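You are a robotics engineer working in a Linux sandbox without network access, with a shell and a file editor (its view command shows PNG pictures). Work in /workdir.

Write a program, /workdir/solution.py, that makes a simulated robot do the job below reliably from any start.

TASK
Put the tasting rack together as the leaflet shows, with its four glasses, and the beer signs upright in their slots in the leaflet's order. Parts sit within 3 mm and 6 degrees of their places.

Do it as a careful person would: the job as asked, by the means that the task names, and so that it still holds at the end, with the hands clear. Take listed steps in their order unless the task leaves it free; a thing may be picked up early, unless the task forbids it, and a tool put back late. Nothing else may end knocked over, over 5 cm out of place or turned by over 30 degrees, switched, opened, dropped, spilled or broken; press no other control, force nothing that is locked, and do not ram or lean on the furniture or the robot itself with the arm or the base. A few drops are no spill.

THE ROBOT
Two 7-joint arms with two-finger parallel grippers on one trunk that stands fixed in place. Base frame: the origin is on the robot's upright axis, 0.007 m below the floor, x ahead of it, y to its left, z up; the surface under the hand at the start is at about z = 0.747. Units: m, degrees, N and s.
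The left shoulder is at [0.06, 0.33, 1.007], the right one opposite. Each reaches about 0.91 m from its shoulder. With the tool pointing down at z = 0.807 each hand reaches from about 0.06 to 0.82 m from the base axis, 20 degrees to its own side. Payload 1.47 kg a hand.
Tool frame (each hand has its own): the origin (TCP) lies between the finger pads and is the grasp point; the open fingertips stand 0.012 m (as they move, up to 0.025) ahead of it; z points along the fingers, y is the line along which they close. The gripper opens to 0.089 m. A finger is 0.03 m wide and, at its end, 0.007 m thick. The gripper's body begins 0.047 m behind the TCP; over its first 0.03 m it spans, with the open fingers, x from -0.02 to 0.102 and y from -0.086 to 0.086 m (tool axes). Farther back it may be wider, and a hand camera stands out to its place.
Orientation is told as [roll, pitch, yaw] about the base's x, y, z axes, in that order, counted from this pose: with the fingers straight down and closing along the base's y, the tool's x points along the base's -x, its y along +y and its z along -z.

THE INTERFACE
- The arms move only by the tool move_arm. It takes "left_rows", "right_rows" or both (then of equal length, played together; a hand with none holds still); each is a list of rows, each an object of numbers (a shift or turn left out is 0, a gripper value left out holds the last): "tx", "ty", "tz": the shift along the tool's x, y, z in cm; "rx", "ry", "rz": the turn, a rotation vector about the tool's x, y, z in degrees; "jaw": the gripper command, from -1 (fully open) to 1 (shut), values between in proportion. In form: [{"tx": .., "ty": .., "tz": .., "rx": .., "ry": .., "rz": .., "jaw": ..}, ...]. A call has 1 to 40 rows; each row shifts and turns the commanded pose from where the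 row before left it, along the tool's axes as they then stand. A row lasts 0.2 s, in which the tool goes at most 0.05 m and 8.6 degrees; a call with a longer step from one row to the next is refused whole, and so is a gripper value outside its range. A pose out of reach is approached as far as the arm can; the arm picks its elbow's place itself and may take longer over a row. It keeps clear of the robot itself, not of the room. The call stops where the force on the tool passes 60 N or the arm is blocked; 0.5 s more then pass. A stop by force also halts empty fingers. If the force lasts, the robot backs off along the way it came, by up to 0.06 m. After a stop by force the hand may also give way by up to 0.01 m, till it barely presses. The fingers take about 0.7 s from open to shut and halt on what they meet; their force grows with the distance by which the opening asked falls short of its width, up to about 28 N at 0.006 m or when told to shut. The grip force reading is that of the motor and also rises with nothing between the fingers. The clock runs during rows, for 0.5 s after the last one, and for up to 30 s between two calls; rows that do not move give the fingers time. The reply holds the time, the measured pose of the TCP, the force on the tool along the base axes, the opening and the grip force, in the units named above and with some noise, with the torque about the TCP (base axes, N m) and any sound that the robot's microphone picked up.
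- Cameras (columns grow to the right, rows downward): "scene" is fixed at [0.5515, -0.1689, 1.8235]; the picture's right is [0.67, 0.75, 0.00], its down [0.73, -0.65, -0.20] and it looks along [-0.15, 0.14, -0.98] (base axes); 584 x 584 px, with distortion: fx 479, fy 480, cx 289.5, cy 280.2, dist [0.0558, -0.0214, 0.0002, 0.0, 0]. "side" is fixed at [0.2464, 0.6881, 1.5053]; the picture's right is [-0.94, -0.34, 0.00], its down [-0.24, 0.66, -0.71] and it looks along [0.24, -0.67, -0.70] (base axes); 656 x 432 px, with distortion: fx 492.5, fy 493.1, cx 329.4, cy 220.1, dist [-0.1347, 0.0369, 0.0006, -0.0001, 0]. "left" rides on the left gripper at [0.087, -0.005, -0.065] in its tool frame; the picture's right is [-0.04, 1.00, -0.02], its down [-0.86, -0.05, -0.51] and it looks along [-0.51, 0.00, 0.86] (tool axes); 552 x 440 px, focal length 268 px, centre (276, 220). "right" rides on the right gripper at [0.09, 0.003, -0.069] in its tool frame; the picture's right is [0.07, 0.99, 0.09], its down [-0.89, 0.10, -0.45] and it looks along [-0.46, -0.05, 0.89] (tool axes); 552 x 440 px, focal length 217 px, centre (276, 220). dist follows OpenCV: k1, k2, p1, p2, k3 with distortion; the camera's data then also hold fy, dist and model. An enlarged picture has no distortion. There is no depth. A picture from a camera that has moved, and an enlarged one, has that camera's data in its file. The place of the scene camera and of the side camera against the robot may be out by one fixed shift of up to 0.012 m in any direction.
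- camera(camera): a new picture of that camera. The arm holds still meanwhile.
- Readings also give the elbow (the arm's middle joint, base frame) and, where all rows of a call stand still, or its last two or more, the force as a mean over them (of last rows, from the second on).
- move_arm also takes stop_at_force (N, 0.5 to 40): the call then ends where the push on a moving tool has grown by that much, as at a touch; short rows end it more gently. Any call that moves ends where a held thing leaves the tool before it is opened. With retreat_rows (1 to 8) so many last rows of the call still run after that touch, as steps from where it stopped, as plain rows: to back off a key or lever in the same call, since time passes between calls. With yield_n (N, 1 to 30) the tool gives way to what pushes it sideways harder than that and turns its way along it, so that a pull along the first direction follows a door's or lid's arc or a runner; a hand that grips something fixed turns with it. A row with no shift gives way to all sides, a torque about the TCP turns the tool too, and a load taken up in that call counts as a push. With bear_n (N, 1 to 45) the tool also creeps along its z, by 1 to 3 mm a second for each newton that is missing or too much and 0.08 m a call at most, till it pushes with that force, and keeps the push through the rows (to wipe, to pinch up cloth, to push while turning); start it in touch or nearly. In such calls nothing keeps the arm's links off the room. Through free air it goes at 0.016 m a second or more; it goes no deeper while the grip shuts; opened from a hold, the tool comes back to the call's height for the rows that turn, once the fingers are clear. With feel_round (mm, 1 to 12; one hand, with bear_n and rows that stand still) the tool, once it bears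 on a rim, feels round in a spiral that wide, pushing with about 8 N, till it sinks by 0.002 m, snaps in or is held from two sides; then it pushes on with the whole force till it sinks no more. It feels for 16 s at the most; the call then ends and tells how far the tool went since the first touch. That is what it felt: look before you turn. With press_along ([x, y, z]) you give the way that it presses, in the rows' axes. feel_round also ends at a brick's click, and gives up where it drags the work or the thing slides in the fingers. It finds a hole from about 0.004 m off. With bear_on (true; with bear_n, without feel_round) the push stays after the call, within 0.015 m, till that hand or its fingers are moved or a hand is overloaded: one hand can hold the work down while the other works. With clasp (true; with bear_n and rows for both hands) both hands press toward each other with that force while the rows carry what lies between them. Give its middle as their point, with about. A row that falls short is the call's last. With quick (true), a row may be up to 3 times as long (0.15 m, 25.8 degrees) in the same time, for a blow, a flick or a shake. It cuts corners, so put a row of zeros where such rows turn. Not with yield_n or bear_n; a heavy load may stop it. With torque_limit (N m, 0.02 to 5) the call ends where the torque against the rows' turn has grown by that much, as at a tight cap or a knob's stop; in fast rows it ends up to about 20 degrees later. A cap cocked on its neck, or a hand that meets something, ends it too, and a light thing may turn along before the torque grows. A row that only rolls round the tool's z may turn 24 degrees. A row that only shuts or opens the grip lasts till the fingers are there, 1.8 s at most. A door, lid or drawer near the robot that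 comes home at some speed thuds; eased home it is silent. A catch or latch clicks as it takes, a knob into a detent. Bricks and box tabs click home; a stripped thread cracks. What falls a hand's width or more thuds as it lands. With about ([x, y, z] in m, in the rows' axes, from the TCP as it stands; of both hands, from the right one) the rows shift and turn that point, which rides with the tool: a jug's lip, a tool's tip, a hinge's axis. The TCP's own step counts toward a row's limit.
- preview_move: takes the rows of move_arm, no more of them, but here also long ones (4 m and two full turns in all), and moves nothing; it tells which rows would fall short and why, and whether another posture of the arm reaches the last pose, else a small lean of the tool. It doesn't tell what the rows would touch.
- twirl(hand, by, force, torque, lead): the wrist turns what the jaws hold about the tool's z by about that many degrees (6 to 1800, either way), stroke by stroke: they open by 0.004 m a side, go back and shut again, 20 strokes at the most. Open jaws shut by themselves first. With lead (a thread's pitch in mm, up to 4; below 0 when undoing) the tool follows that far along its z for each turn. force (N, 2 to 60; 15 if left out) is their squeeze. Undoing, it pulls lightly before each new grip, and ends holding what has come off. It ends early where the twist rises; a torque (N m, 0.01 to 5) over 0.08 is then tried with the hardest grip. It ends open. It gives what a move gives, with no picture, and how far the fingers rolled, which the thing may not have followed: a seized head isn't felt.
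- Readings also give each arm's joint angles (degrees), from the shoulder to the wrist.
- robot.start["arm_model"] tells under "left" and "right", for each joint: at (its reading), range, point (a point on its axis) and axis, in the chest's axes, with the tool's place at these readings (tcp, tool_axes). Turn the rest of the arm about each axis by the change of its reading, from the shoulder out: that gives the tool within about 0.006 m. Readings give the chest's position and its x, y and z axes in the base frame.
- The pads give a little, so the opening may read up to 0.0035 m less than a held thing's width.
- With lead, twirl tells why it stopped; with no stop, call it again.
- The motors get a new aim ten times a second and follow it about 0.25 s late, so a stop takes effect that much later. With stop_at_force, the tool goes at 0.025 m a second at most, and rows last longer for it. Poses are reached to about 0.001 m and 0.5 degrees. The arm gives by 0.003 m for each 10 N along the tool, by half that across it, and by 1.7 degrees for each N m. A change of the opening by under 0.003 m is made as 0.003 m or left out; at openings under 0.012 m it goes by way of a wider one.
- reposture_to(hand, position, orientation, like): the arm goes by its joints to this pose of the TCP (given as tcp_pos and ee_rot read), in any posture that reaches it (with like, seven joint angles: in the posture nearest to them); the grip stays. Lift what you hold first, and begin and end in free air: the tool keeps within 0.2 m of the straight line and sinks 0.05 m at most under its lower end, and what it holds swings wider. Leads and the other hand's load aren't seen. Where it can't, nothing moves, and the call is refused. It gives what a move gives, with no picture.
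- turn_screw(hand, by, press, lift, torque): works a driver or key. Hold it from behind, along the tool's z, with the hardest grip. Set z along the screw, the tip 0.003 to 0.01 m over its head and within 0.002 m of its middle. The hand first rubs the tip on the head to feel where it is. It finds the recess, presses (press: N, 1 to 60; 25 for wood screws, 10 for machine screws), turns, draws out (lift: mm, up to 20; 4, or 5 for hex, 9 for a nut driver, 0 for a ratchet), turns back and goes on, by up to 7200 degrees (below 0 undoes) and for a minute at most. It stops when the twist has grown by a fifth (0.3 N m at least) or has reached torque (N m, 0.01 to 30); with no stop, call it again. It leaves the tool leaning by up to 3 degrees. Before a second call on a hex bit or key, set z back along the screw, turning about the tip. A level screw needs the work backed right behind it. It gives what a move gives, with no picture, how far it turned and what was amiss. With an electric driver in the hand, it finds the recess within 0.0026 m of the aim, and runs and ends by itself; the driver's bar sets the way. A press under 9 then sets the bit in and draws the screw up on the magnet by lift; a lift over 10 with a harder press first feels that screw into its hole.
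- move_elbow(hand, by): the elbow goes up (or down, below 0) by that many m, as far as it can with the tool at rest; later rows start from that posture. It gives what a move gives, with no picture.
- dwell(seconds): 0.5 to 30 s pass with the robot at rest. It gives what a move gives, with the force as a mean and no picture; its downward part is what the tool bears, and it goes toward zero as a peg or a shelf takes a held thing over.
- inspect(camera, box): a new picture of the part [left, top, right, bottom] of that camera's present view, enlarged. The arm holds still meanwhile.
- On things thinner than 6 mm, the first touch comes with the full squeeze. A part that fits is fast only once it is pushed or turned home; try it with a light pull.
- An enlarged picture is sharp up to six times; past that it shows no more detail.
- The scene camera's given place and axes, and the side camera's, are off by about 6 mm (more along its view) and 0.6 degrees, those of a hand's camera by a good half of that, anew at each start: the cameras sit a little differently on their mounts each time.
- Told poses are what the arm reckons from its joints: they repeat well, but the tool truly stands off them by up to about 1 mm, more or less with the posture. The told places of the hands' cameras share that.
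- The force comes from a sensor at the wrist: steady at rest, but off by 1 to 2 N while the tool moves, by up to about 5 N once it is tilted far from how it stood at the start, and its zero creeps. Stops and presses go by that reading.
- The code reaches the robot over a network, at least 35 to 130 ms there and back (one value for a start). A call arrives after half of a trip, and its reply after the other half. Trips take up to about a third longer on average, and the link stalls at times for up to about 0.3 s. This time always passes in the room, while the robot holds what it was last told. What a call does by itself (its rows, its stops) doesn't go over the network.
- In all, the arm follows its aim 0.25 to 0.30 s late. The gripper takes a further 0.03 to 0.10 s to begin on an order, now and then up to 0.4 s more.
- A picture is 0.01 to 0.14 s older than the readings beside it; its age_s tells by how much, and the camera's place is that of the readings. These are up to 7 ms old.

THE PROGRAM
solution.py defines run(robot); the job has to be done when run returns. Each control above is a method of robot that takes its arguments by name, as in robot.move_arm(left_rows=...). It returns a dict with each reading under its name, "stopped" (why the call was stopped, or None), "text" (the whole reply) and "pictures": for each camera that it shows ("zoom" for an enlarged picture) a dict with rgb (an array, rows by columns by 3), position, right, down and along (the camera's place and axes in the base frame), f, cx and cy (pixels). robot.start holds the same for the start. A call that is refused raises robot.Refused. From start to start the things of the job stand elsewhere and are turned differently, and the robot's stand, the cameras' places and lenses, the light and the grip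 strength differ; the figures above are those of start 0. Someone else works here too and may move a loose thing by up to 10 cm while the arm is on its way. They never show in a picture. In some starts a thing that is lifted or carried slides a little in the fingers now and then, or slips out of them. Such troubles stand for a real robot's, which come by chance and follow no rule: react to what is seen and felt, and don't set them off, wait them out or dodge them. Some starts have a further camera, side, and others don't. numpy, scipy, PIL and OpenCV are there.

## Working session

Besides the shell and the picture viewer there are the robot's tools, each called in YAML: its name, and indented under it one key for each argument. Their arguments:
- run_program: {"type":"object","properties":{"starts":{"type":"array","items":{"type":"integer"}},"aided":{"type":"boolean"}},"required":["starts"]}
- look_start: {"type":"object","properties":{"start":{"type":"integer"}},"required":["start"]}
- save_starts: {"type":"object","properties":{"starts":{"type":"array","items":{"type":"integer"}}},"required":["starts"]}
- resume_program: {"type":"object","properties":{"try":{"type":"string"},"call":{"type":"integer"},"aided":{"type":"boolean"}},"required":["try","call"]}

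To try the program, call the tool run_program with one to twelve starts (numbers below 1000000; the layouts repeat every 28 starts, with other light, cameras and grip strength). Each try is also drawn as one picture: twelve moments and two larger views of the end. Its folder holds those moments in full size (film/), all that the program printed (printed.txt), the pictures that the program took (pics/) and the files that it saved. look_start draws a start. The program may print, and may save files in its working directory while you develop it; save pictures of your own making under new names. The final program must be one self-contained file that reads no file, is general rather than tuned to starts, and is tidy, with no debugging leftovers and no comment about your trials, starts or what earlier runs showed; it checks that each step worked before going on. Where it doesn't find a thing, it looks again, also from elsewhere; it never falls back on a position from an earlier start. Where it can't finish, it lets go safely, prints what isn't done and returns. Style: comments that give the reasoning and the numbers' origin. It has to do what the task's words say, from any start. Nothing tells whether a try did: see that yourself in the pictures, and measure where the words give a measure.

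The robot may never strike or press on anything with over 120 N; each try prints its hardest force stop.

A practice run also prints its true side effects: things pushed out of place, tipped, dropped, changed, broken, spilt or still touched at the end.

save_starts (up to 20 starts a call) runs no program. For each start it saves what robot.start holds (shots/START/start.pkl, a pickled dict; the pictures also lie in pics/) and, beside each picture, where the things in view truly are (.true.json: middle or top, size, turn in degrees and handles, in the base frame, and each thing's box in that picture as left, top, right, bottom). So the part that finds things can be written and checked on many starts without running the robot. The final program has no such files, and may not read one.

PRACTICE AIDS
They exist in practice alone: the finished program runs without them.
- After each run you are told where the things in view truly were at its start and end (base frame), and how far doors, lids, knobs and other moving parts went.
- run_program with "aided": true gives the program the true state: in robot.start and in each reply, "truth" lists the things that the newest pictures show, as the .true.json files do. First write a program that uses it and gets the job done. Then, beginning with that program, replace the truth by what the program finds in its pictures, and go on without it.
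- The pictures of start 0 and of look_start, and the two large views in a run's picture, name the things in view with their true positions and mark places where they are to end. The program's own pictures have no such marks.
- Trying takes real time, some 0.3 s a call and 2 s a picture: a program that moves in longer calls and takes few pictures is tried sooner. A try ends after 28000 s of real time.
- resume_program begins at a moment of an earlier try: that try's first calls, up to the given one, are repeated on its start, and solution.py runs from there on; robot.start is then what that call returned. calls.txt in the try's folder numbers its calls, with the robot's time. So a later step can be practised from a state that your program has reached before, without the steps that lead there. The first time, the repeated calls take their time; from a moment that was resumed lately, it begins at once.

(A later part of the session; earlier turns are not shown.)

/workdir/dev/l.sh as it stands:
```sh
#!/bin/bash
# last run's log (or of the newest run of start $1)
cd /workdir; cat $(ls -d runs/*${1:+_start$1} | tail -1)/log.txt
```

run_program:
  starts: [1,2,6,9,10,11]
  aided: true

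```text
start 1: the program ran to its end; ended at 401 s after 225 calls; force stops 0; side effects: none; picture: runs/013_start1/film.png
truly, at the start (base frame, m): tasting paddle middle [0.45, 0.063, 0.749], turned 81.0 degrees; rack upright middle [0.385, -0.348, 0.779], turned 86.0 degrees; rack upright middle [0.487, -0.355, 0.779], turned 86.0 degrees; glass rail middle [0.579, 0.124, 0.758], turned 107.0 degrees; tasting glass middle [0.287, 0.117, 0.787], turned -171.0 degrees; tasting glass middle [0.489, 0.472, 0.787], turned 28.0 degrees; tasting glass middle [0.391, 0.385, 0.787], turned 105.0 degrees; tasting glass middle [0.632, 0.336, 0.787], turned -2.0 degrees; red beer sign middle [0.416, -0.268, 0.771], turned 86.0 degrees; green beer sign middle [0.363, -0.264, 0.771], turned 86.0 degrees; yellow beer sign middle [0.521, -0.276, 0.771], turned -94.0 degrees; black beer sign middle [0.468, -0.272, 0.771], turned -94.0 degrees; slotted block middle [0.439, -0.306, 0.749], turned -94.0 degrees; wooden rest middle [0.577, 0.102, 0.746], turned -99.0 degrees
truly, at the end (base frame, m): tasting paddle middle [0.45, 0.063, 0.749], turned 81.0 degrees; rack upright middle [0.447, 0.173, 0.779], turned 81.0 degrees; rack upright middle [0.4, -0.12, 0.779], turned 81.0 degrees; glass rail middle [0.424, 0.026, 0.805], turned 81.0 degrees; tasting glass middle [0.44, 0.125, 0.805], turned -149.0 degrees; tasting glass middle [0.409, -0.073, 0.805], turned -41.0 degrees; tasting glass middle [0.419, -0.008, 0.805], turned 66.0 degrees; tasting glass middle [0.43, 0.058, 0.805], turned -41.0 degrees; red beer sign middle [0.465, -0.082, 0.771], turned 81.0 degrees; green beer sign middle [0.475, -0.016, 0.771], turned 81.0 degrees; yellow beer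 sign middle [0.486, 0.05, 0.771], turned -99.0 degrees; black beer sign middle [0.496, 0.117, 0.771], turned -99.0 degrees; slotted block middle [0.44, -0.306, 0.749], turned -94.0 degrees; wooden rest middle [0.577, 0.103, 0.746], turned -99.0 degrees; rack leaflet middle [0.777, -0.019, 0.867], turned -85.0 degrees

start 2: the program ran to its end; ended at 394 s after 221 calls; force stops 0; side effects: none; picture: runs/013_start2/film.png
truly, at the start (base frame, m): tasting paddle middle [0.465, 0.016, 0.75], turned 91.0 degrees; rack upright middle [0.479, -0.383, 0.779], turned 53.0 degrees; rack upright middle [0.558, -0.441, 0.779], turned 53.0 degrees; glass rail middle [0.688, -0.043, 0.759], turned -80.0 degrees; tasting glass middle [0.483, 0.257, 0.787], turned -97.0 degrees; tasting glass middle [0.37, 0.328, 0.787], turned 50.0 degrees; tasting glass middle [0.675, 0.312, 0.787], turned -39.0 degrees; tasting glass middle [0.756, 0.211, 0.787], turned -140.0 degrees; red beer sign middle [0.627, -0.394, 0.771], turned 53.0 degrees; green beer sign middle [0.504, -0.303, 0.771], turned 53.0 degrees; yellow beer sign middle [0.586, -0.364, 0.771], turned 53.0 degrees; black beer sign middle [0.545, -0.333, 0.771], turned 53.0 degrees; slotted block middle [0.545, -0.376, 0.75], turned -127.0 degrees; wooden rest middle [0.681, -0.047, 0.747], turned -83.0 degrees
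truly, at the end (base frame, m): tasting paddle middle [0.466, 0.017, 0.75], turned 91.0 degrees; rack upright middle [0.445, 0.121, 0.779], turned 91.0 degrees; rack upright middle [0.451, -0.167, 0.779], turned 91.0 degrees; glass rail middle [0.448, -0.023, 0.804], turned -89.0 degrees; tasting glass middle [0.448, -0.055, 0.805], turned -122.0 degrees; tasting glass middle [0.45, -0.121, 0.805], turned -8.0 degrees; tasting glass middle [0.447, 0.076, 0.805], turned -69.0 degrees; tasting glass middle [0.448, 0.01, 0.805], turned 161.0 degrees; red beer sign middle [0.505, -0.12, 0.771], turned 91.0 degrees; green beer sign middle [0.504, -0.054, 0.771], turned 91.0 degrees; yellow beer sign middle [0.503, 0.01, 0.771], turned 91.0 degrees; black beer sign middle [0.501, 0.076, 0.771], turned 91.0 degrees; wooden rest middle [0.681, -0.047, 0.747], turned -83.0 degrees; slotted block middle [0.543, -0.375, 0.75], turned -126.0 degrees; rack leaflet middle [0.882, -0.076, 0.87], turned -97.0 degrees

start 6: the program ran to its end; ended at 251 s after 139 calls; force stops 0; side effects: none; picture: runs/013_start6/film.png
truly, at the start (base frame, m): tasting paddle middle [0.452, 0.122, 0.759], turned -89.0 degrees; rack upright middle [0.5, -0.246, 0.79], turned 64.0 degrees; rack upright middle [0.596, -0.289, 0.79], turned 66.0 degrees; glass rail middle [0.589, 0.151, 0.768], turned 106.0 degrees; tasting glass middle [0.392, 0.538, 0.798], turned 3.0 degrees; tasting glass middle [0.603, 0.387, 0.798], turned -52.0 degrees; tasting glass middle [0.503, 0.419, 0.798], turned -95.0 degrees; tasting glass middle [0.318, 0.338, 0.798], turned -77.0 degrees; red beer sign middle [0.507, -0.157, 0.781], turned 66.0 degrees; green beer sign middle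 [0.657, -0.223, 0.781], turned 66.0 degrees; yellow beer sign middle [0.557, -0.179, 0.781], turned -114.0 degrees; black beer sign middle [0.607, -0.201, 0.781], turned -114.0 degrees; slotted block middle [0.567, -0.224, 0.759], turned -114.0 degrees; wooden rest middle [0.597, 0.134, 0.756], turned -91.0 degrees; rack leaflet middle [0.815, 0.159, 0.891], turned -94.0 degrees
truly, at the end (base frame, m): tasting paddle middle [0.453, 0.122, 0.759], turned -89.0 degrees; rack upright middle [0.471, 0.319, 0.79], turned 91.0 degrees; rack upright middle [0.476, 0.011, 0.79], turned 91.0 degrees; glass rail middle [0.474, 0.165, 0.817], turned 91.0 degrees; tasting glass middle [0.392, 0.538, 0.798], turned 3.0 degrees; tasting glass middle [0.603, 0.387, 0.798], turned -52.0 degrees; tasting glass middle [0.503, 0.419, 0.798], turned -95.0 degrees; tasting glass middle [0.318, 0.338, 0.798], turned -77.0 degrees; red beer sign middle [0.507, -0.157, 0.781], turned 66.0 degrees; green beer sign middle [0.66, -0.224, 0.786], turned 64.0 degrees; yellow beer sign middle [0.415, 0.129, 0.781], turned -89.0 degrees; black beer sign middle [0.416, 0.06, 0.781], turned -89.0 degrees; slotted block middle [0.567, -0.224, 0.759], turned -114.0 degrees; wooden rest middle [0.598, 0.134, 0.756], turned -91.0 degrees; rack leaflet middle [0.815, 0.159, 0.891], turned -94.0 degrees
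the right arm stopped: stopped in row 7 (right hand): the held thing left the tool; the commanded pose is now the measured one
FAIL the right arm stopped: stopped in row 7 (right hand): the held thing left the tool; the commanded pose is now the measured one

start 9: the program ran to its end; ended at 415 s after 231 calls; force stops 0; side effects: none; picture: runs/013_start9/film.png
truly, at the start (base frame, m): tasting paddle middle [0.549, 0.047, 0.743], turned -83.0 degrees; rack upright middle [0.62, -0.327, 0.774], turned 99.0 degrees; rack upright middle [0.726, -0.311, 0.774], turned 99.0 degrees; glass rail middle [0.67, 0.066, 0.753], turned 93.0 degrees; tasting glass middle [0.537, 0.319, 0.783], turned 138.0 degrees; tasting glass middle [0.612, 0.372, 0.783], turned -149.0 degrees; tasting glass middle [0.406, 0.198, 0.783], turned 89.0 degrees; tasting glass middle [0.416, 0.345, 0.783], turned 126.0 degrees; red beer sign middle [0.632, -0.239, 0.766], turned 99.0 degrees; green beer sign middle [0.687, -0.23, 0.766], turned 99.0 degrees; yellow beer sign middle [0.743, -0.221, 0.766], turned 99.0 degrees; black beer sign middle [0.577, -0.247, 0.766], turned 99.0 degrees; slotted block middle [0.666, -0.271, 0.743], turned -81.0 degrees; wooden rest middle [0.686, 0.076, 0.74], turned -77.0 degrees
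truly, at the end (base frame, m): tasting paddle middle [0.549, 0.047, 0.743], turned -83.0 degrees; rack upright middle [0.548, 0.247, 0.774], turned -83.0 degrees; rack upright middle [0.584, -0.064, 0.774], turned 97.0 degrees; glass rail middle [0.566, 0.092, 0.802], turned 96.0 degrees; tasting glass middle [0.563, 0.128, 0.802], turned 114.0 degrees; tasting glass middle [0.57, 0.055, 0.802], turned -173.0 degrees; tasting glass middle [0.578, -0.015, 0.802], turned 66.0 degrees; tasting glass middle [0.555, 0.198, 0.802], turned 102.0 degrees; red beer sign middle [0.494, 0.19, 0.766], turned 97.0 degrees; green beer sign middle [0.502, 0.12, 0.766], turned 96.0 degrees; yellow beer sign middle [0.51, 0.05, 0.766], turned 96.0 degrees; black beer sign middle [0.519, -0.021, 0.766], turned 97.0 degrees; slotted block middle [0.66, -0.271, 0.743], turned -81.0 degrees; wooden rest middle [0.686, 0.076, 0.74], turned -77.0 degrees; rack leaflet middle [0.883, 0.194, 0.87], turned -92.0 degrees

start 10: the program ran to its end; ended at 400 s after 236 calls; force stops 0; side effects: none; picture: runs/013_start10/film.png
truly, at the start (base frame, m): tasting paddle middle [0.514, 0.052, 0.743], turned -97.0 degrees; rack upright middle [0.397, -0.368, 0.774], turned 103.0 degrees; rack upright middle [0.5, -0.345, 0.774], turned 103.0 degrees; glass rail middle [0.653, 0.079, 0.753], turned 73.0 degrees; tasting glass middle [0.373, 0.165, 0.782], turned -114.0 degrees; tasting glass middle [0.474, 0.435, 0.782], turned 102.0 degrees; tasting glass middle [0.556, 0.348, 0.782], turned 66.0 degrees; tasting glass middle [0.674, 0.38, 0.782], turned -180.0 degrees; red beer sign middle [0.51, -0.256, 0.765], turned 103.0 degrees; green beer sign middle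 [0.35, -0.293, 0.765], turned 103.0 degrees; yellow beer sign middle [0.457, -0.268, 0.765], turned 103.0 degrees; black beer sign middle [0.403, -0.28, 0.765], turned 103.0 degrees; slotted block middle [0.438, -0.31, 0.743], turned -77.0 degrees; wooden rest middle [0.655, 0.064, 0.74], turned -94.0 degrees; rack leaflet middle [0.816, -0.02, 0.871], turned -100.0 degrees
truly, at the end (base frame, m): tasting paddle middle [0.514, 0.051, 0.743], turned -97.0 degrees; rack upright middle [0.559, 0.242, 0.774], turned -97.0 degrees; rack upright middle [0.522, -0.061, 0.774], turned 83.0 degrees; glass rail middle [0.54, 0.09, 0.801], turned 83.0 degrees; tasting glass middle [0.554, 0.193, 0.801], turned -91.0 degrees; tasting glass middle [0.545, 0.124, 0.801], turned 65.0 degrees; tasting glass middle [0.527, -0.014, 0.801], turned 29.0 degrees; tasting glass middle [0.536, 0.056, 0.801], turned 143.0 degrees; red beer sign middle [0.494, 0.201, 0.765], turned 83.0 degrees; green beer sign middle [0.486, 0.132, 0.765], turned 83.0 degrees; yellow beer sign middle [0.478, 0.063, 0.765], turned 83.0 degrees; black beer sign middle [0.469, -0.006, 0.765], turned 83.0 degrees; wooden rest middle [0.655, 0.064, 0.74], turned -94.0 degrees; rack leaflet middle [0.816, -0.02, 0.871], turned -100.0 degrees; slotted block middle [0.439, -0.311, 0.743], turned -77.0 degrees

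start 11: the program ran to its end; ended at 394 s after 227 calls; force stops 0; side effects: none; picture: runs/013_start11/film.png
truly, at the start (base frame, m): tasting paddle middle [0.544, 0.017, 0.753], turned -103.0 degrees; rack upright middle [0.536, -0.321, 0.781], turned -96.0 degrees; rack upright middle [0.629, -0.333, 0.781], turned 82.0 degrees; glass rail middle [0.715, 0.045, 0.762], turned 61.0 degrees; tasting glass middle [0.749, 0.264, 0.788], turned 130.0 degrees; tasting glass middle [0.547, 0.347, 0.788], turned -112.0 degrees; tasting glass middle [0.46, 0.227, 0.788], turned 25.0 degrees; tasting glass middle [0.65, 0.394, 0.788], turned 5.0 degrees; red beer sign middle [0.616, -0.256, 0.773], turned -98.0 degrees; green beer sign middle [0.52, -0.243, 0.773], turned 82.0 degrees; yellow beer sign middle [0.568, -0.249, 0.773], turned 82.0 degrees; black beer sign middle [0.665, -0.262, 0.773], turned -98.0 degrees; slotted block middle [0.588, -0.285, 0.753], turned -98.0 degrees; wooden rest middle [0.691, 0.036, 0.751], turned -104.0 degrees
truly, at the end (base frame, m): tasting paddle middle [0.545, 0.018, 0.753], turned -103.0 degrees; rack upright middle [0.603, 0.183, 0.781], turned -103.0 degrees; rack upright middle [0.541, -0.083, 0.781], turned 77.0 degrees; glass rail middle [0.572, 0.05, 0.805], turned 77.0 degrees; tasting glass middle [0.552, -0.041, 0.805], turned 88.0 degrees; tasting glass middle [0.565, 0.02, 0.805], turned -156.0 degrees; tasting glass middle [0.58, 0.08, 0.805], turned 12.0 degrees; tasting glass middle [0.593, 0.139, 0.805], turned -8.0 degrees; red beer sign middle [0.543, 0.152, 0.773], turned -104.0 degrees; green beer sign middle [0.528, 0.092, 0.773], turned 76.0 degrees; yellow beer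 sign middle [0.514, 0.032, 0.773], turned 76.0 degrees; black beer sign middle [0.5, -0.028, 0.773], turned -104.0 degrees; wooden rest middle [0.691, 0.036, 0.751], turned -104.0 degrees; slotted block middle [0.587, -0.285, 0.753], turned -97.0 degrees; rack leaflet middle [0.923, 0.045, 0.886], turned -96.0 degrees
```

```bash
cd /workdir; for s in 1 2 6 9 10 11; do echo "== $s"; dev/l.sh $s | grep -E "SITS|MISHAP|Mishap:|Error|order|cpu|False" | cut -c1-150 | sed 's/  */ /g' | tr '\n' ';'; echo; done
```

```text
== 1
 28 71 order True [[33.0, 28.0, 26.0], [111.0, 73.0, 28.0], [38.0, 51.0, 27.0], [79.0, 27.0, 31.0]] [np.float64(0.9868348985910416), np.float64(0.; 45 103 SITS upright [ 0. 0.3 -0.5 -0.3 -0.3 0.3]; 63 131 SITS upright [ 0.2 0.1 -0.4 -0.3 0.5 0.2]; 81 160 SITS rail [-0.3 -0.1 -0. -0.1 0.1 -0. ]; 103 196 SITS sign [-0.5 -0. -0.1 -0.7 0.1 -0.1]; 119 220 SITS sign [-0.4 0.4 0.2 -0.2 -0.1 -0. ]; 136 244 SITS sign [-0.5 0.5 0.2 -0.1 -0. -0.3]; 154 269 SITS sign [-0.5 0.5 0.1 0.2 -0.1 -0. ]; 173 306 SITS glass [-0.6 -0.4 0.5 0.1 0.3 -0.1]; 190 335 SITS glass [ 1. 0.4 0.1 -0.1 0.1 0.3]; 208 367 SITS glass [ 0.9 -0.4 0.5 -0.1 -0.2 -0.1]; 225 400 SITS glass [ 0.3 0.3 0.5 -0.1 -0.2 -0. ]; 225 400 cpu 29.101475447000002;
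== 2
 29 70 order True [[36.0, 34.0, 28.0], [111.0, 90.0, 29.0], [41.0, 58.0, 35.0], [80.0, 37.0, 26.0]] [np.float64(2.893802598118782), np.float64(2.2; 46 101 SITS upright [ 0.1 0.2 -0.7 -0.3 -0.3 0.2]; 64 128 SITS upright [-0.4 -0. -0.6 -0.2 0.1 -0.1]; 82 155 SITS rail [ 0.2 -0.6 -0. -0.2 0.1 -0.1]; 100 184 SITS sign [-0.2 0.2 -0.2 -0.1 -0. 0. ]; 116 208 SITS sign [ 0.2 0.4 0. 0.1 -0.1 0.3]; 132 231 SITS sign [-0.3 0.2 -0. -0. -0.1 -0.2]; 150 256 SITS sign [ 0.1 -0.1 0. 0.4 -0.2 -0.2]; 168 294 SITS glass [ 0.8 1.2 0.4 0.2 -0.2 -0.2]; 185 325 SITS glass [ 0.9 0.5 0.3 0. -0.3 0.3]; 202 358 SITS glass [-1.1 -0.6 0.3 0.1 0.2 0.4]; 221 394 SITS glass [ 0.4 -0.1 0.3 0.2 -0.1 -0.1]; 221 394 cpu 28.184037142999998;
== 6
 31 72 order True [[26.0, 24.0, 22.0], [93.0, 62.0, 21.0], [30.0, 44.0, 21.0], [65.0, 22.0, 27.0]] [np.float64(0.8286587670445442), np.float64(0.5; 49 108 SITS upright [-0.1 0.1 0.1 0.3 -0.1 0.1]; 67 136 SITS upright [ 0.4 0. -0.4 -0.4 0.1 0.1]; 85 167 SITS rail [-0. -0.4 -0.5 0.2 0.1 -0.3]; 103 200 SITS sign [-0.6 0.1 0. -0.3 0.2 -0.5]; 122 228 SITS sign [-0.1 0.5 0.4 -0.2 -0.1 0.1]; 131 244 MISHAP the right arm stopped: stopped in row 7 (right hand): the held thing left the tool; the commanded pose is now the measured one;<run_path>.Mishap: the right arm stopped: stopped in row 7 (right hand): the held thing left the tool; the commanded pose is now the measured one; 139 251 cpu 24.055526635;
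== 9
 31 61 order True [[31.0, 31.0, 29.0], [94.0, 82.0, 31.0], [35.0, 52.0, 35.0], [65.0, 34.0, 25.0]] [np.float64(0.9695473164319992), np.float64(0.7; 48 93 SITS upright [-0.3 0.4 -0.4 0.3 0.3 0.4]; 66 123 SITS upright [ 0.1 -0.3 -0.5 -0.3 0.3 0.1]; 84 156 SITS rail [-0.4 0.1 -0.1 0.1 0. -0.4]; 103 192 SITS sign [-0.2 0.3 -0. -0.1 0.2 -0.3]; 121 220 SITS sign [-0.1 0. 0.3 0.1 -0. -0.5]; 139 249 SITS sign [ 0.7 0.3 0.2 0. 0. -0.5]; 158 278 SITS sign [-0.5 0.4 0.4 0.3 0.1 -0.3]; 177 315 SITS glass [ 0.6 0.7 0.6 -0.3 0.1 0.1]; 195 348 SITS glass [ 0.1 0.8 0.6 -0.3 -0. -0.2]; 213 383 SITS glass [ 1.9 -1.6 0.9 -0.2 -0.1 -0.4]; 231 415 SITS glass [ 1.4 -0.8 0.6 -0. -0.2 0.1]; 231 415 cpu 27.972243433000003;
== 10
 31 64 order True [[28.0, 25.0, 22.0], [93.0, 70.0, 17.0], [32.0, 45.0, 27.0], [67.0, 27.0, 17.0]] [np.float64(0.9724451452493668), np.float64(0.7; 49 93 SITS upright [-0.1 -0.1 -0. 0.4 0.2 0.1]; 67 120 SITS upright [ 0.1 0.1 -0.5 -0.2 -0.1 0.1]; 85 154 SITS rail [-0.2 -0.5 -0.2 -0. 0.1 -0.2]; 109 191 SITS sign [-0.4 0.7 0.2 0.1 0.3 -0.2]; 128 218 SITS sign [-0.5 0.4 0.3 -0.1 -0.1 0. ]; 147 246 SITS sign [-0.5 -0.3 0. 0.2 -0. 0.4]; 166 275 SITS sign [-0.2 0.4 0.1 0.5 0.1 0.2]; 184 309 SITS glass [ 0.5 -0.7 0.4 -0. -0. 0.3]; 201 340 SITS glass [ 1.6 -0.3 0.4 0.1 -0.3 -0.3]; 218 369 SITS glass [ 1.1 -0.2 0.6 0.3 -0. 0.2]; 236 400 SITS glass [ 0.1 -1.1 0.3 -0.2 0. -0.2]; 236 400 cpu 29.259453275;
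== 11
 32 66 order True [[28.0, 26.0, 24.0], [93.0, 70.0, 30.0], [34.0, 46.0, 27.0], [64.0, 28.0, 26.0]] [np.float64(1.8715634495019913), np.float64(1.4; 49 96 SITS upright [-0.1 -0.1 -0.5 -0.4 0.3 -0.2]; 67 124 SITS upright [ 0.2 0. -0.3 0.1 0.2 0.2]; 86 156 SITS rail [ 0.5 -0.2 -0.2 -0.1 0.1 0.2]; 104 189 SITS sign [-0.4 0.6 -0.1 0.2 0.1 -0.3]; 122 214 SITS sign [-0.6 0.5 0.3 0.1 -0.1 -0.1]; 140 239 SITS sign [-0.7 -0. 0.3 0.2 0.3 0.2]; 157 265 SITS sign [ 0.3 0.4 -0.3 -0.3 -0. 0.1]; 175 302 SITS glass [-0.4 -1.3 0.4 -0.2 0.1 -0.2]; 192 330 SITS glass [ 0.6 -0.5 0.5 -0.2 0.1 -0.1]; 209 362 SITS glass [-0.1 -0.4 0.3 -0.3 0.1 0.1]; 227 394 SITS glass [ 0.3 -0.7 0.2 -0.3 0.1 -0. ]; 227 394 cpu 29.619537714;
```

```bash
cd /workdir && ls . src dev runs && wc -l src/* && cat src/a_geom.py src/b_shapes.py
```

```text
.:
__pycache__
dev
pics
runs
shots
solution.py
src
start0

dev:
base.py
build.sh
dbg.py
dims.py
ed.py
l.sh
lib.py
m.png
m2.png
mont.py
rect.py
summ.py
t1.py
t2.py
t3.py
t4.py
t5.py
t6.py
t7.py
top.py
v.py
x1.py
x2.py

runs:
003_start0
004_start0
005_start0
006_start1
007_start36
008_start0
008_start13
009_start0
009_start13
010_start4
011_start4
012_start4
013_start1
013_start10
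013_start11
013_start2
013_start6
013_start9

src:
a_geom.py
b_shapes.py
c_fit.py
d_body.py
e_find.py
f_arm.py
g_rig.py
h_move.py
i_parts.py
j_survey.py
k_job.py
   82 src/a_geom.py
  188 src/b_shapes.py
  288 src/c_fit.py
  113 src/d_body.py
  240 src/e_find.py
  110 src/f_arm.py
   50 src/g_rig.py
  125 src/h_move.py
   80 src/i_parts.py
  211 src/j_survey.py
  211 src/k_job.py
 1698 total
import copy
import itertools

import cv2
import numpy as np
from scipy.spatial.transform import Rotation

MM = 0.001
DEG = np.pi / 180
X, Y, Z = np.eye(3)


# ---------------------------------------------------------------------------
# Frames (4 x 4 matrices; metres and radians throughout)
# ---------------------------------------------------------------------------

def frame(position=(0, 0, 0), rotation=None):
    T = np.eye(4)
    T[:3, 3] = position
    if rotation is not None:
        T[:3, :3] = rotation
    return T


def shift(x=0.0, y=0.0, z=0.0):
    return frame((x, y, z))


def turn(vector):
    return frame(rotation=Rotation.from_rotvec(vector).as_matrix())


def flat(position, yaw):
    """A level frame at this position."""
    return frame(position) @ turn(Z * yaw)


def nudge(six):
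    """The frame of a shift (first three) and a rotation vector (last three)."""
    return frame(six[:3]) @ turn(six[3:])


def six_of(T):
    return np.r_[T[:3, 3], Rotation.from_matrix(T[:3, :3]).as_rotvec()]


def inverse(T):
    return frame(-T[:3, :3].T @ T[:3, 3], T[:3, :3].T)


def apply(T, points):
    return np.asarray(points) @ T[:3, :3].T + T[:3, 3]


def yaw_of(T):
    return np.arctan2(T[1, 0], T[0, 0])


def lean_of(T):
    """The angle between a frame's z and the vertical."""
    return np.arccos(np.clip(T[2, 2], -1, 1))


def wrap(angle, period=2 * np.pi):
    return (angle + period / 2) % period - period / 2


def norm(v):
    return np.linalg.norm(v, axis=-1)


def unit(v):
    return v / np.maximum(norm(v), 1e-12)[..., None]


def dot(a, b):
    return (a * b).sum(-1)


def spread(x, y, z, rx, ry, rz):
    """Standard deviations of a pose along and about its own axes, given in mm and degrees."""
    return np.array([x * MM, y * MM, z * MM, rx * DEG, ry * DEG, rz * DEG])


# ---------------------------------------------------------------------------
# The kit's shapes
# ---------------------------------------------------------------------------
# Proportions in mm for a kit whose rail is 340 mm long, measured in enlarged
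# pictures. All parts of a kit share one size factor, which is found by looking.

BOARD = (340.0, 113.1, 18.4)        # the paddle without its handle
HANDLE = (82.0, 35.0)
MORTISE = (13.6, 32.0)
MORTISE_X, RACK_Y = 150.4, 20.6     # the uprights' places on the board
SLOT = (48.8, 6.45)
SLOT_Y = -37.0
STATIONS = (102.0, 34.0, -34.0, -102.0)   # slots and glass holes, from the handle on
RAIL = (339.6, 59.7, 12.2)
RAIL_MORTISE = (13.6, 32.0)
HOLE_RADIUS = 24.9
UPRIGHT = (60.0, 12.3, 42.0)        # between its shoulders
TENON = (30.6, 13.0)                # width and length, the same at both ends
SIGN = (47.5, 5.2, 43.4)
SIGN_DEPTH = 9.3                    # how deep a sign stands in a slot
GLASS = (20.2, 27.1, 94.6)          # radius at the foot and at the rim, height
GLASS_WALL = 2.1
BLOCK = (148.5, 202.4, 18.4)
STOCK = [(46.4, y, 90) for y in (-51.5, 51.5)] + [(-36.0, y, 0) for y in (-81, -27, 27, 81)]   # its slots
BEVEL = 1.2
SHEET = (448.0, 320.0)              # the leaflet, which has a size factor of its own
SHEET_LEAN = 60 * DEG
PANEL = ((-115.0, 62.0), (20.0, 140.0))   # where on the sheet the finished rack is drawn, 147 wide

TAPS = np.linspace(-0.4, 0.4, 5)    # where a piece of edge is sampled, along its length


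class Shape:
    """A thing's sharp edges, the boxes with which it hides others, and further boxes to keep out of (mm)."""

    def __init__(self):
        self.lines, self.rings, self.solids, self.keep_out = [], [], [], []
        self._pieces = {}

    def line(self, a, b, normals, widths, bevel=0.0):
        """An edge between two faces, with their outward normals and their widths."""
        self.lines.append((np.array(a, float), np.array(b, float), np.array(normals, float), widths, bevel))

    def box(self, centre, size, bevel=0.0, without=None):
        """A solid box; the edges round the face whose normal is `without` are left out."""
        centre, half = np.array(centre, float), np.array(size) / 2
        self.solids.append((centre, half))
        for k in range(3):
            i, j = (k + 1) % 3, (k + 2) % 3
            for si, sj in itertools.product((-1, 1), repeat=2):
                normals = np.eye(3)[[i, j]] * [[si], [sj]]
                if without is not None and (normals @ without).max() > 0.5:
                    continue
                middle, along = centre + normals.sum(0) * half, np.eye(3)[k] * half
                self.line(middle - along, middle + along, normals, (size[j], size[i]), bevel)

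    def pocket(self, x, y, size, depth):
        """The rim of a rectangular hole in the face z = 0."""
        for k, side in itertools.product((0, 1), (-1, 1)):
            out, along = np.eye(3)[k] * side, np.eye(3)[1 - k] * size[1 - k] / 2
            middle = np.array([x, y, 0]) + out * size[k] / 2
            self.line(middle - along, middle + along, (Z, -out), (10.0, depth))

    def pieces(self, length, eye):
        """The edges cut into pieces: sample points, face normals, face widths, bevel, the edge's number."""
        if length not in self._pieces:
            parts = [cut_line(*line, length) for line in self.lines]
            parts += [cut_ring(*ring, length) for ring in self.rings]
            self._pieces[length] = joined(parts)
        return self._pieces[length]


def joined(parts):
    numbers = np.repeat(np.arange(len(parts)), [len(part[0]) for part in parts])
    return [np.concatenate(column) for column in zip(*parts)] + [numbers]


def cut_line(a, b, normals, widths, bevel, length):
    trim = unit(b - a) * max(bevel, 0.1 * length)       # corners are blurred or rounded
    a, b = a + trim, b - trim
    n = max(1, int(round(norm(b - a) / length)))
    t = (np.arange(n)[:, None] + 0.5 + TAPS) / n
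    return (a + t[..., None] * (b - a), np.tile(normals, (n, 1, 1)),
            np.tile(np.array(widths, float), (n, 1)), np.full(n, bevel))


def cut_ring(centre, radius, up, outward, widths, length):
    """A level circle between a flat face (normal `up` * z) and a wall (`outward` = 1 or -1)."""
    n = max(12, int(round(2 * np.pi * radius / length)))
    angle = (np.arange(n)[:, None] + TAPS) * 2 * np.pi / n
    radial = np.stack([np.cos(angle), np.sin(angle), 0 * angle], -1)
    normals = np.stack([np.tile(Z * up, (n, 1)), outward * radial[:, 2]], 1)
    return centre + radius * radial, normals, np.tile(np.array(widths, float), (n, 1)), np.zeros(n)


class GlassShape(Shape):
    """A see-through cone, origin under its foot. Its outline depends on the eye's place."""

    def __init__(self):
        super().__init__()
        _, rim, height = GLASS
        self.keep_out = [(Z * height / 2, np.array([a * rim, b * rim, height / 2])) for a, b in ((1, 0.6), (0.6, 1))]

    def pieces(self, length, eye):
        foot, rim, height = GLASS
        wide = (99.0, 99.0)
        parts = [cut_ring(Z * height, rim, 1, 1, wide, length),
                 cut_ring(Z * height, rim - GLASS_WALL, 1, -1, wide, length)]
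        slope = (rim - foot) / height
        grazing = (foot + slope * eye[2]) / max(norm(eye[:2]), 1e-6)
        if grazing < 0.97:
            ring = cut_ring(Z * 0.0, foot, -1, 1, wide, length)
            ring[1][:, 1] = unit(ring[1][:, 1] - slope * Z)
            parts.append(ring)
            for side in (-1, 1):
                angle = np.arctan2(eye[1], eye[0]) + side * np.arccos(max(grazing, -1))
                out = np.array([np.cos(angle), np.sin(angle), 0])
                parts.append(cut_line(out * foot, out * rim + Z * height,
                                      np.array([unit(eye), -unit(eye)]), wide, 0.0, length))
        return joined(parts)


def paddle_shape():
    """Origin in the middle of the board's top, x toward the handle, the slots at -y."""
    shape = Shape()
    shape.box((0, 0, -BOARD[2] / 2), BOARD)
    shape.solids.append((np.array([(BOARD[0] + HANDLE[0]) / 2, 0, -BOARD[2] / 2]),
                         np.array([*HANDLE, BOARD[2] + 2]) / 2))
    for x in (-MORTISE_X, MORTISE_X):
        shape.pocket(x, RACK_Y, MORTISE, TENON[1])
    for x in STATIONS:
        shape.pocket(x, SLOT_Y, SLOT, SIGN_DEPTH)
    return shape


def rail_shape():
    """Origin in the middle of its top, x along it."""
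    shape = Shape()
    shape.box((0, 0, -RAIL[2] / 2), RAIL)
    for x in (-MORTISE_X, MORTISE_X):
        shape.pocket(x, 0, RAIL_MORTISE, RAIL[2])
    shape.rings = [(X * x, HOLE_RADIUS, 1, -1, (10.0, RAIL[2])) for x in STATIONS]
    return shape


def upright_shape():
    """Origin between its lower shoulders, y through its thickness."""
    shape = Shape()
    tenon = (TENON[0], UPRIGHT[1], TENON[1])
    shape.box((0, 0, UPRIGHT[2] / 2), UPRIGHT, BEVEL)
    whole, shape.lines = shape.lines, []
    for a, b, *faces in whole:
        if a[0] == b[0]:
            shape.line(a, b, *faces)
        else:                                           # the tenons are flush with the faces
            shoulder = X * (UPRIGHT[0] - TENON[0]) / 2
            shape.line(a, a + shoulder, *faces)
            shape.line(b - shoulder, b, *faces)
    shape.box((0, 0, UPRIGHT[2] + TENON[1] / 2), tenon, BEVEL, without=-Z)
    shape.box((0, 0, -TENON[1] / 2), tenon, BEVEL, without=Z)
    return shape


def sign_shape():
    """Origin where it leaves its slot, y through its thickness."""
    shape = Shape()
    shape.box((0, 0, SIGN[2] / 2 - SIGN_DEPTH), SIGN, BEVEL)
    return shape


def block_shape():
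    """Origin in the middle of its top; the uprights stand at +x, the signs at -x."""
    shape = Shape()
    shape.box((0, 0, -BLOCK[2] / 2), BLOCK)
    for x, y, degrees in STOCK:
        shape.pocket(x, y, MORTISE if degrees else SLOT, SIGN_DEPTH)
    return shape


def leaflet_shape():
    """Origin in the middle of the sheet's lower edge, x to its right, y up it."""
    shape = Shape()
    shape.box((0, SHEET[1] / 2, -1), (*SHEET, 2))
    shape.pocket(120.3, 66.8, (118.3, 38.8), 0.0)       # the drawing "from above"
    shape.keep_out = [(np.array([0, SHEET[1] / 2, -60]), np.array([SHEET[0] / 2 + 5, SHEET[1] / 2 + 5, 63]))]
    return shape
```

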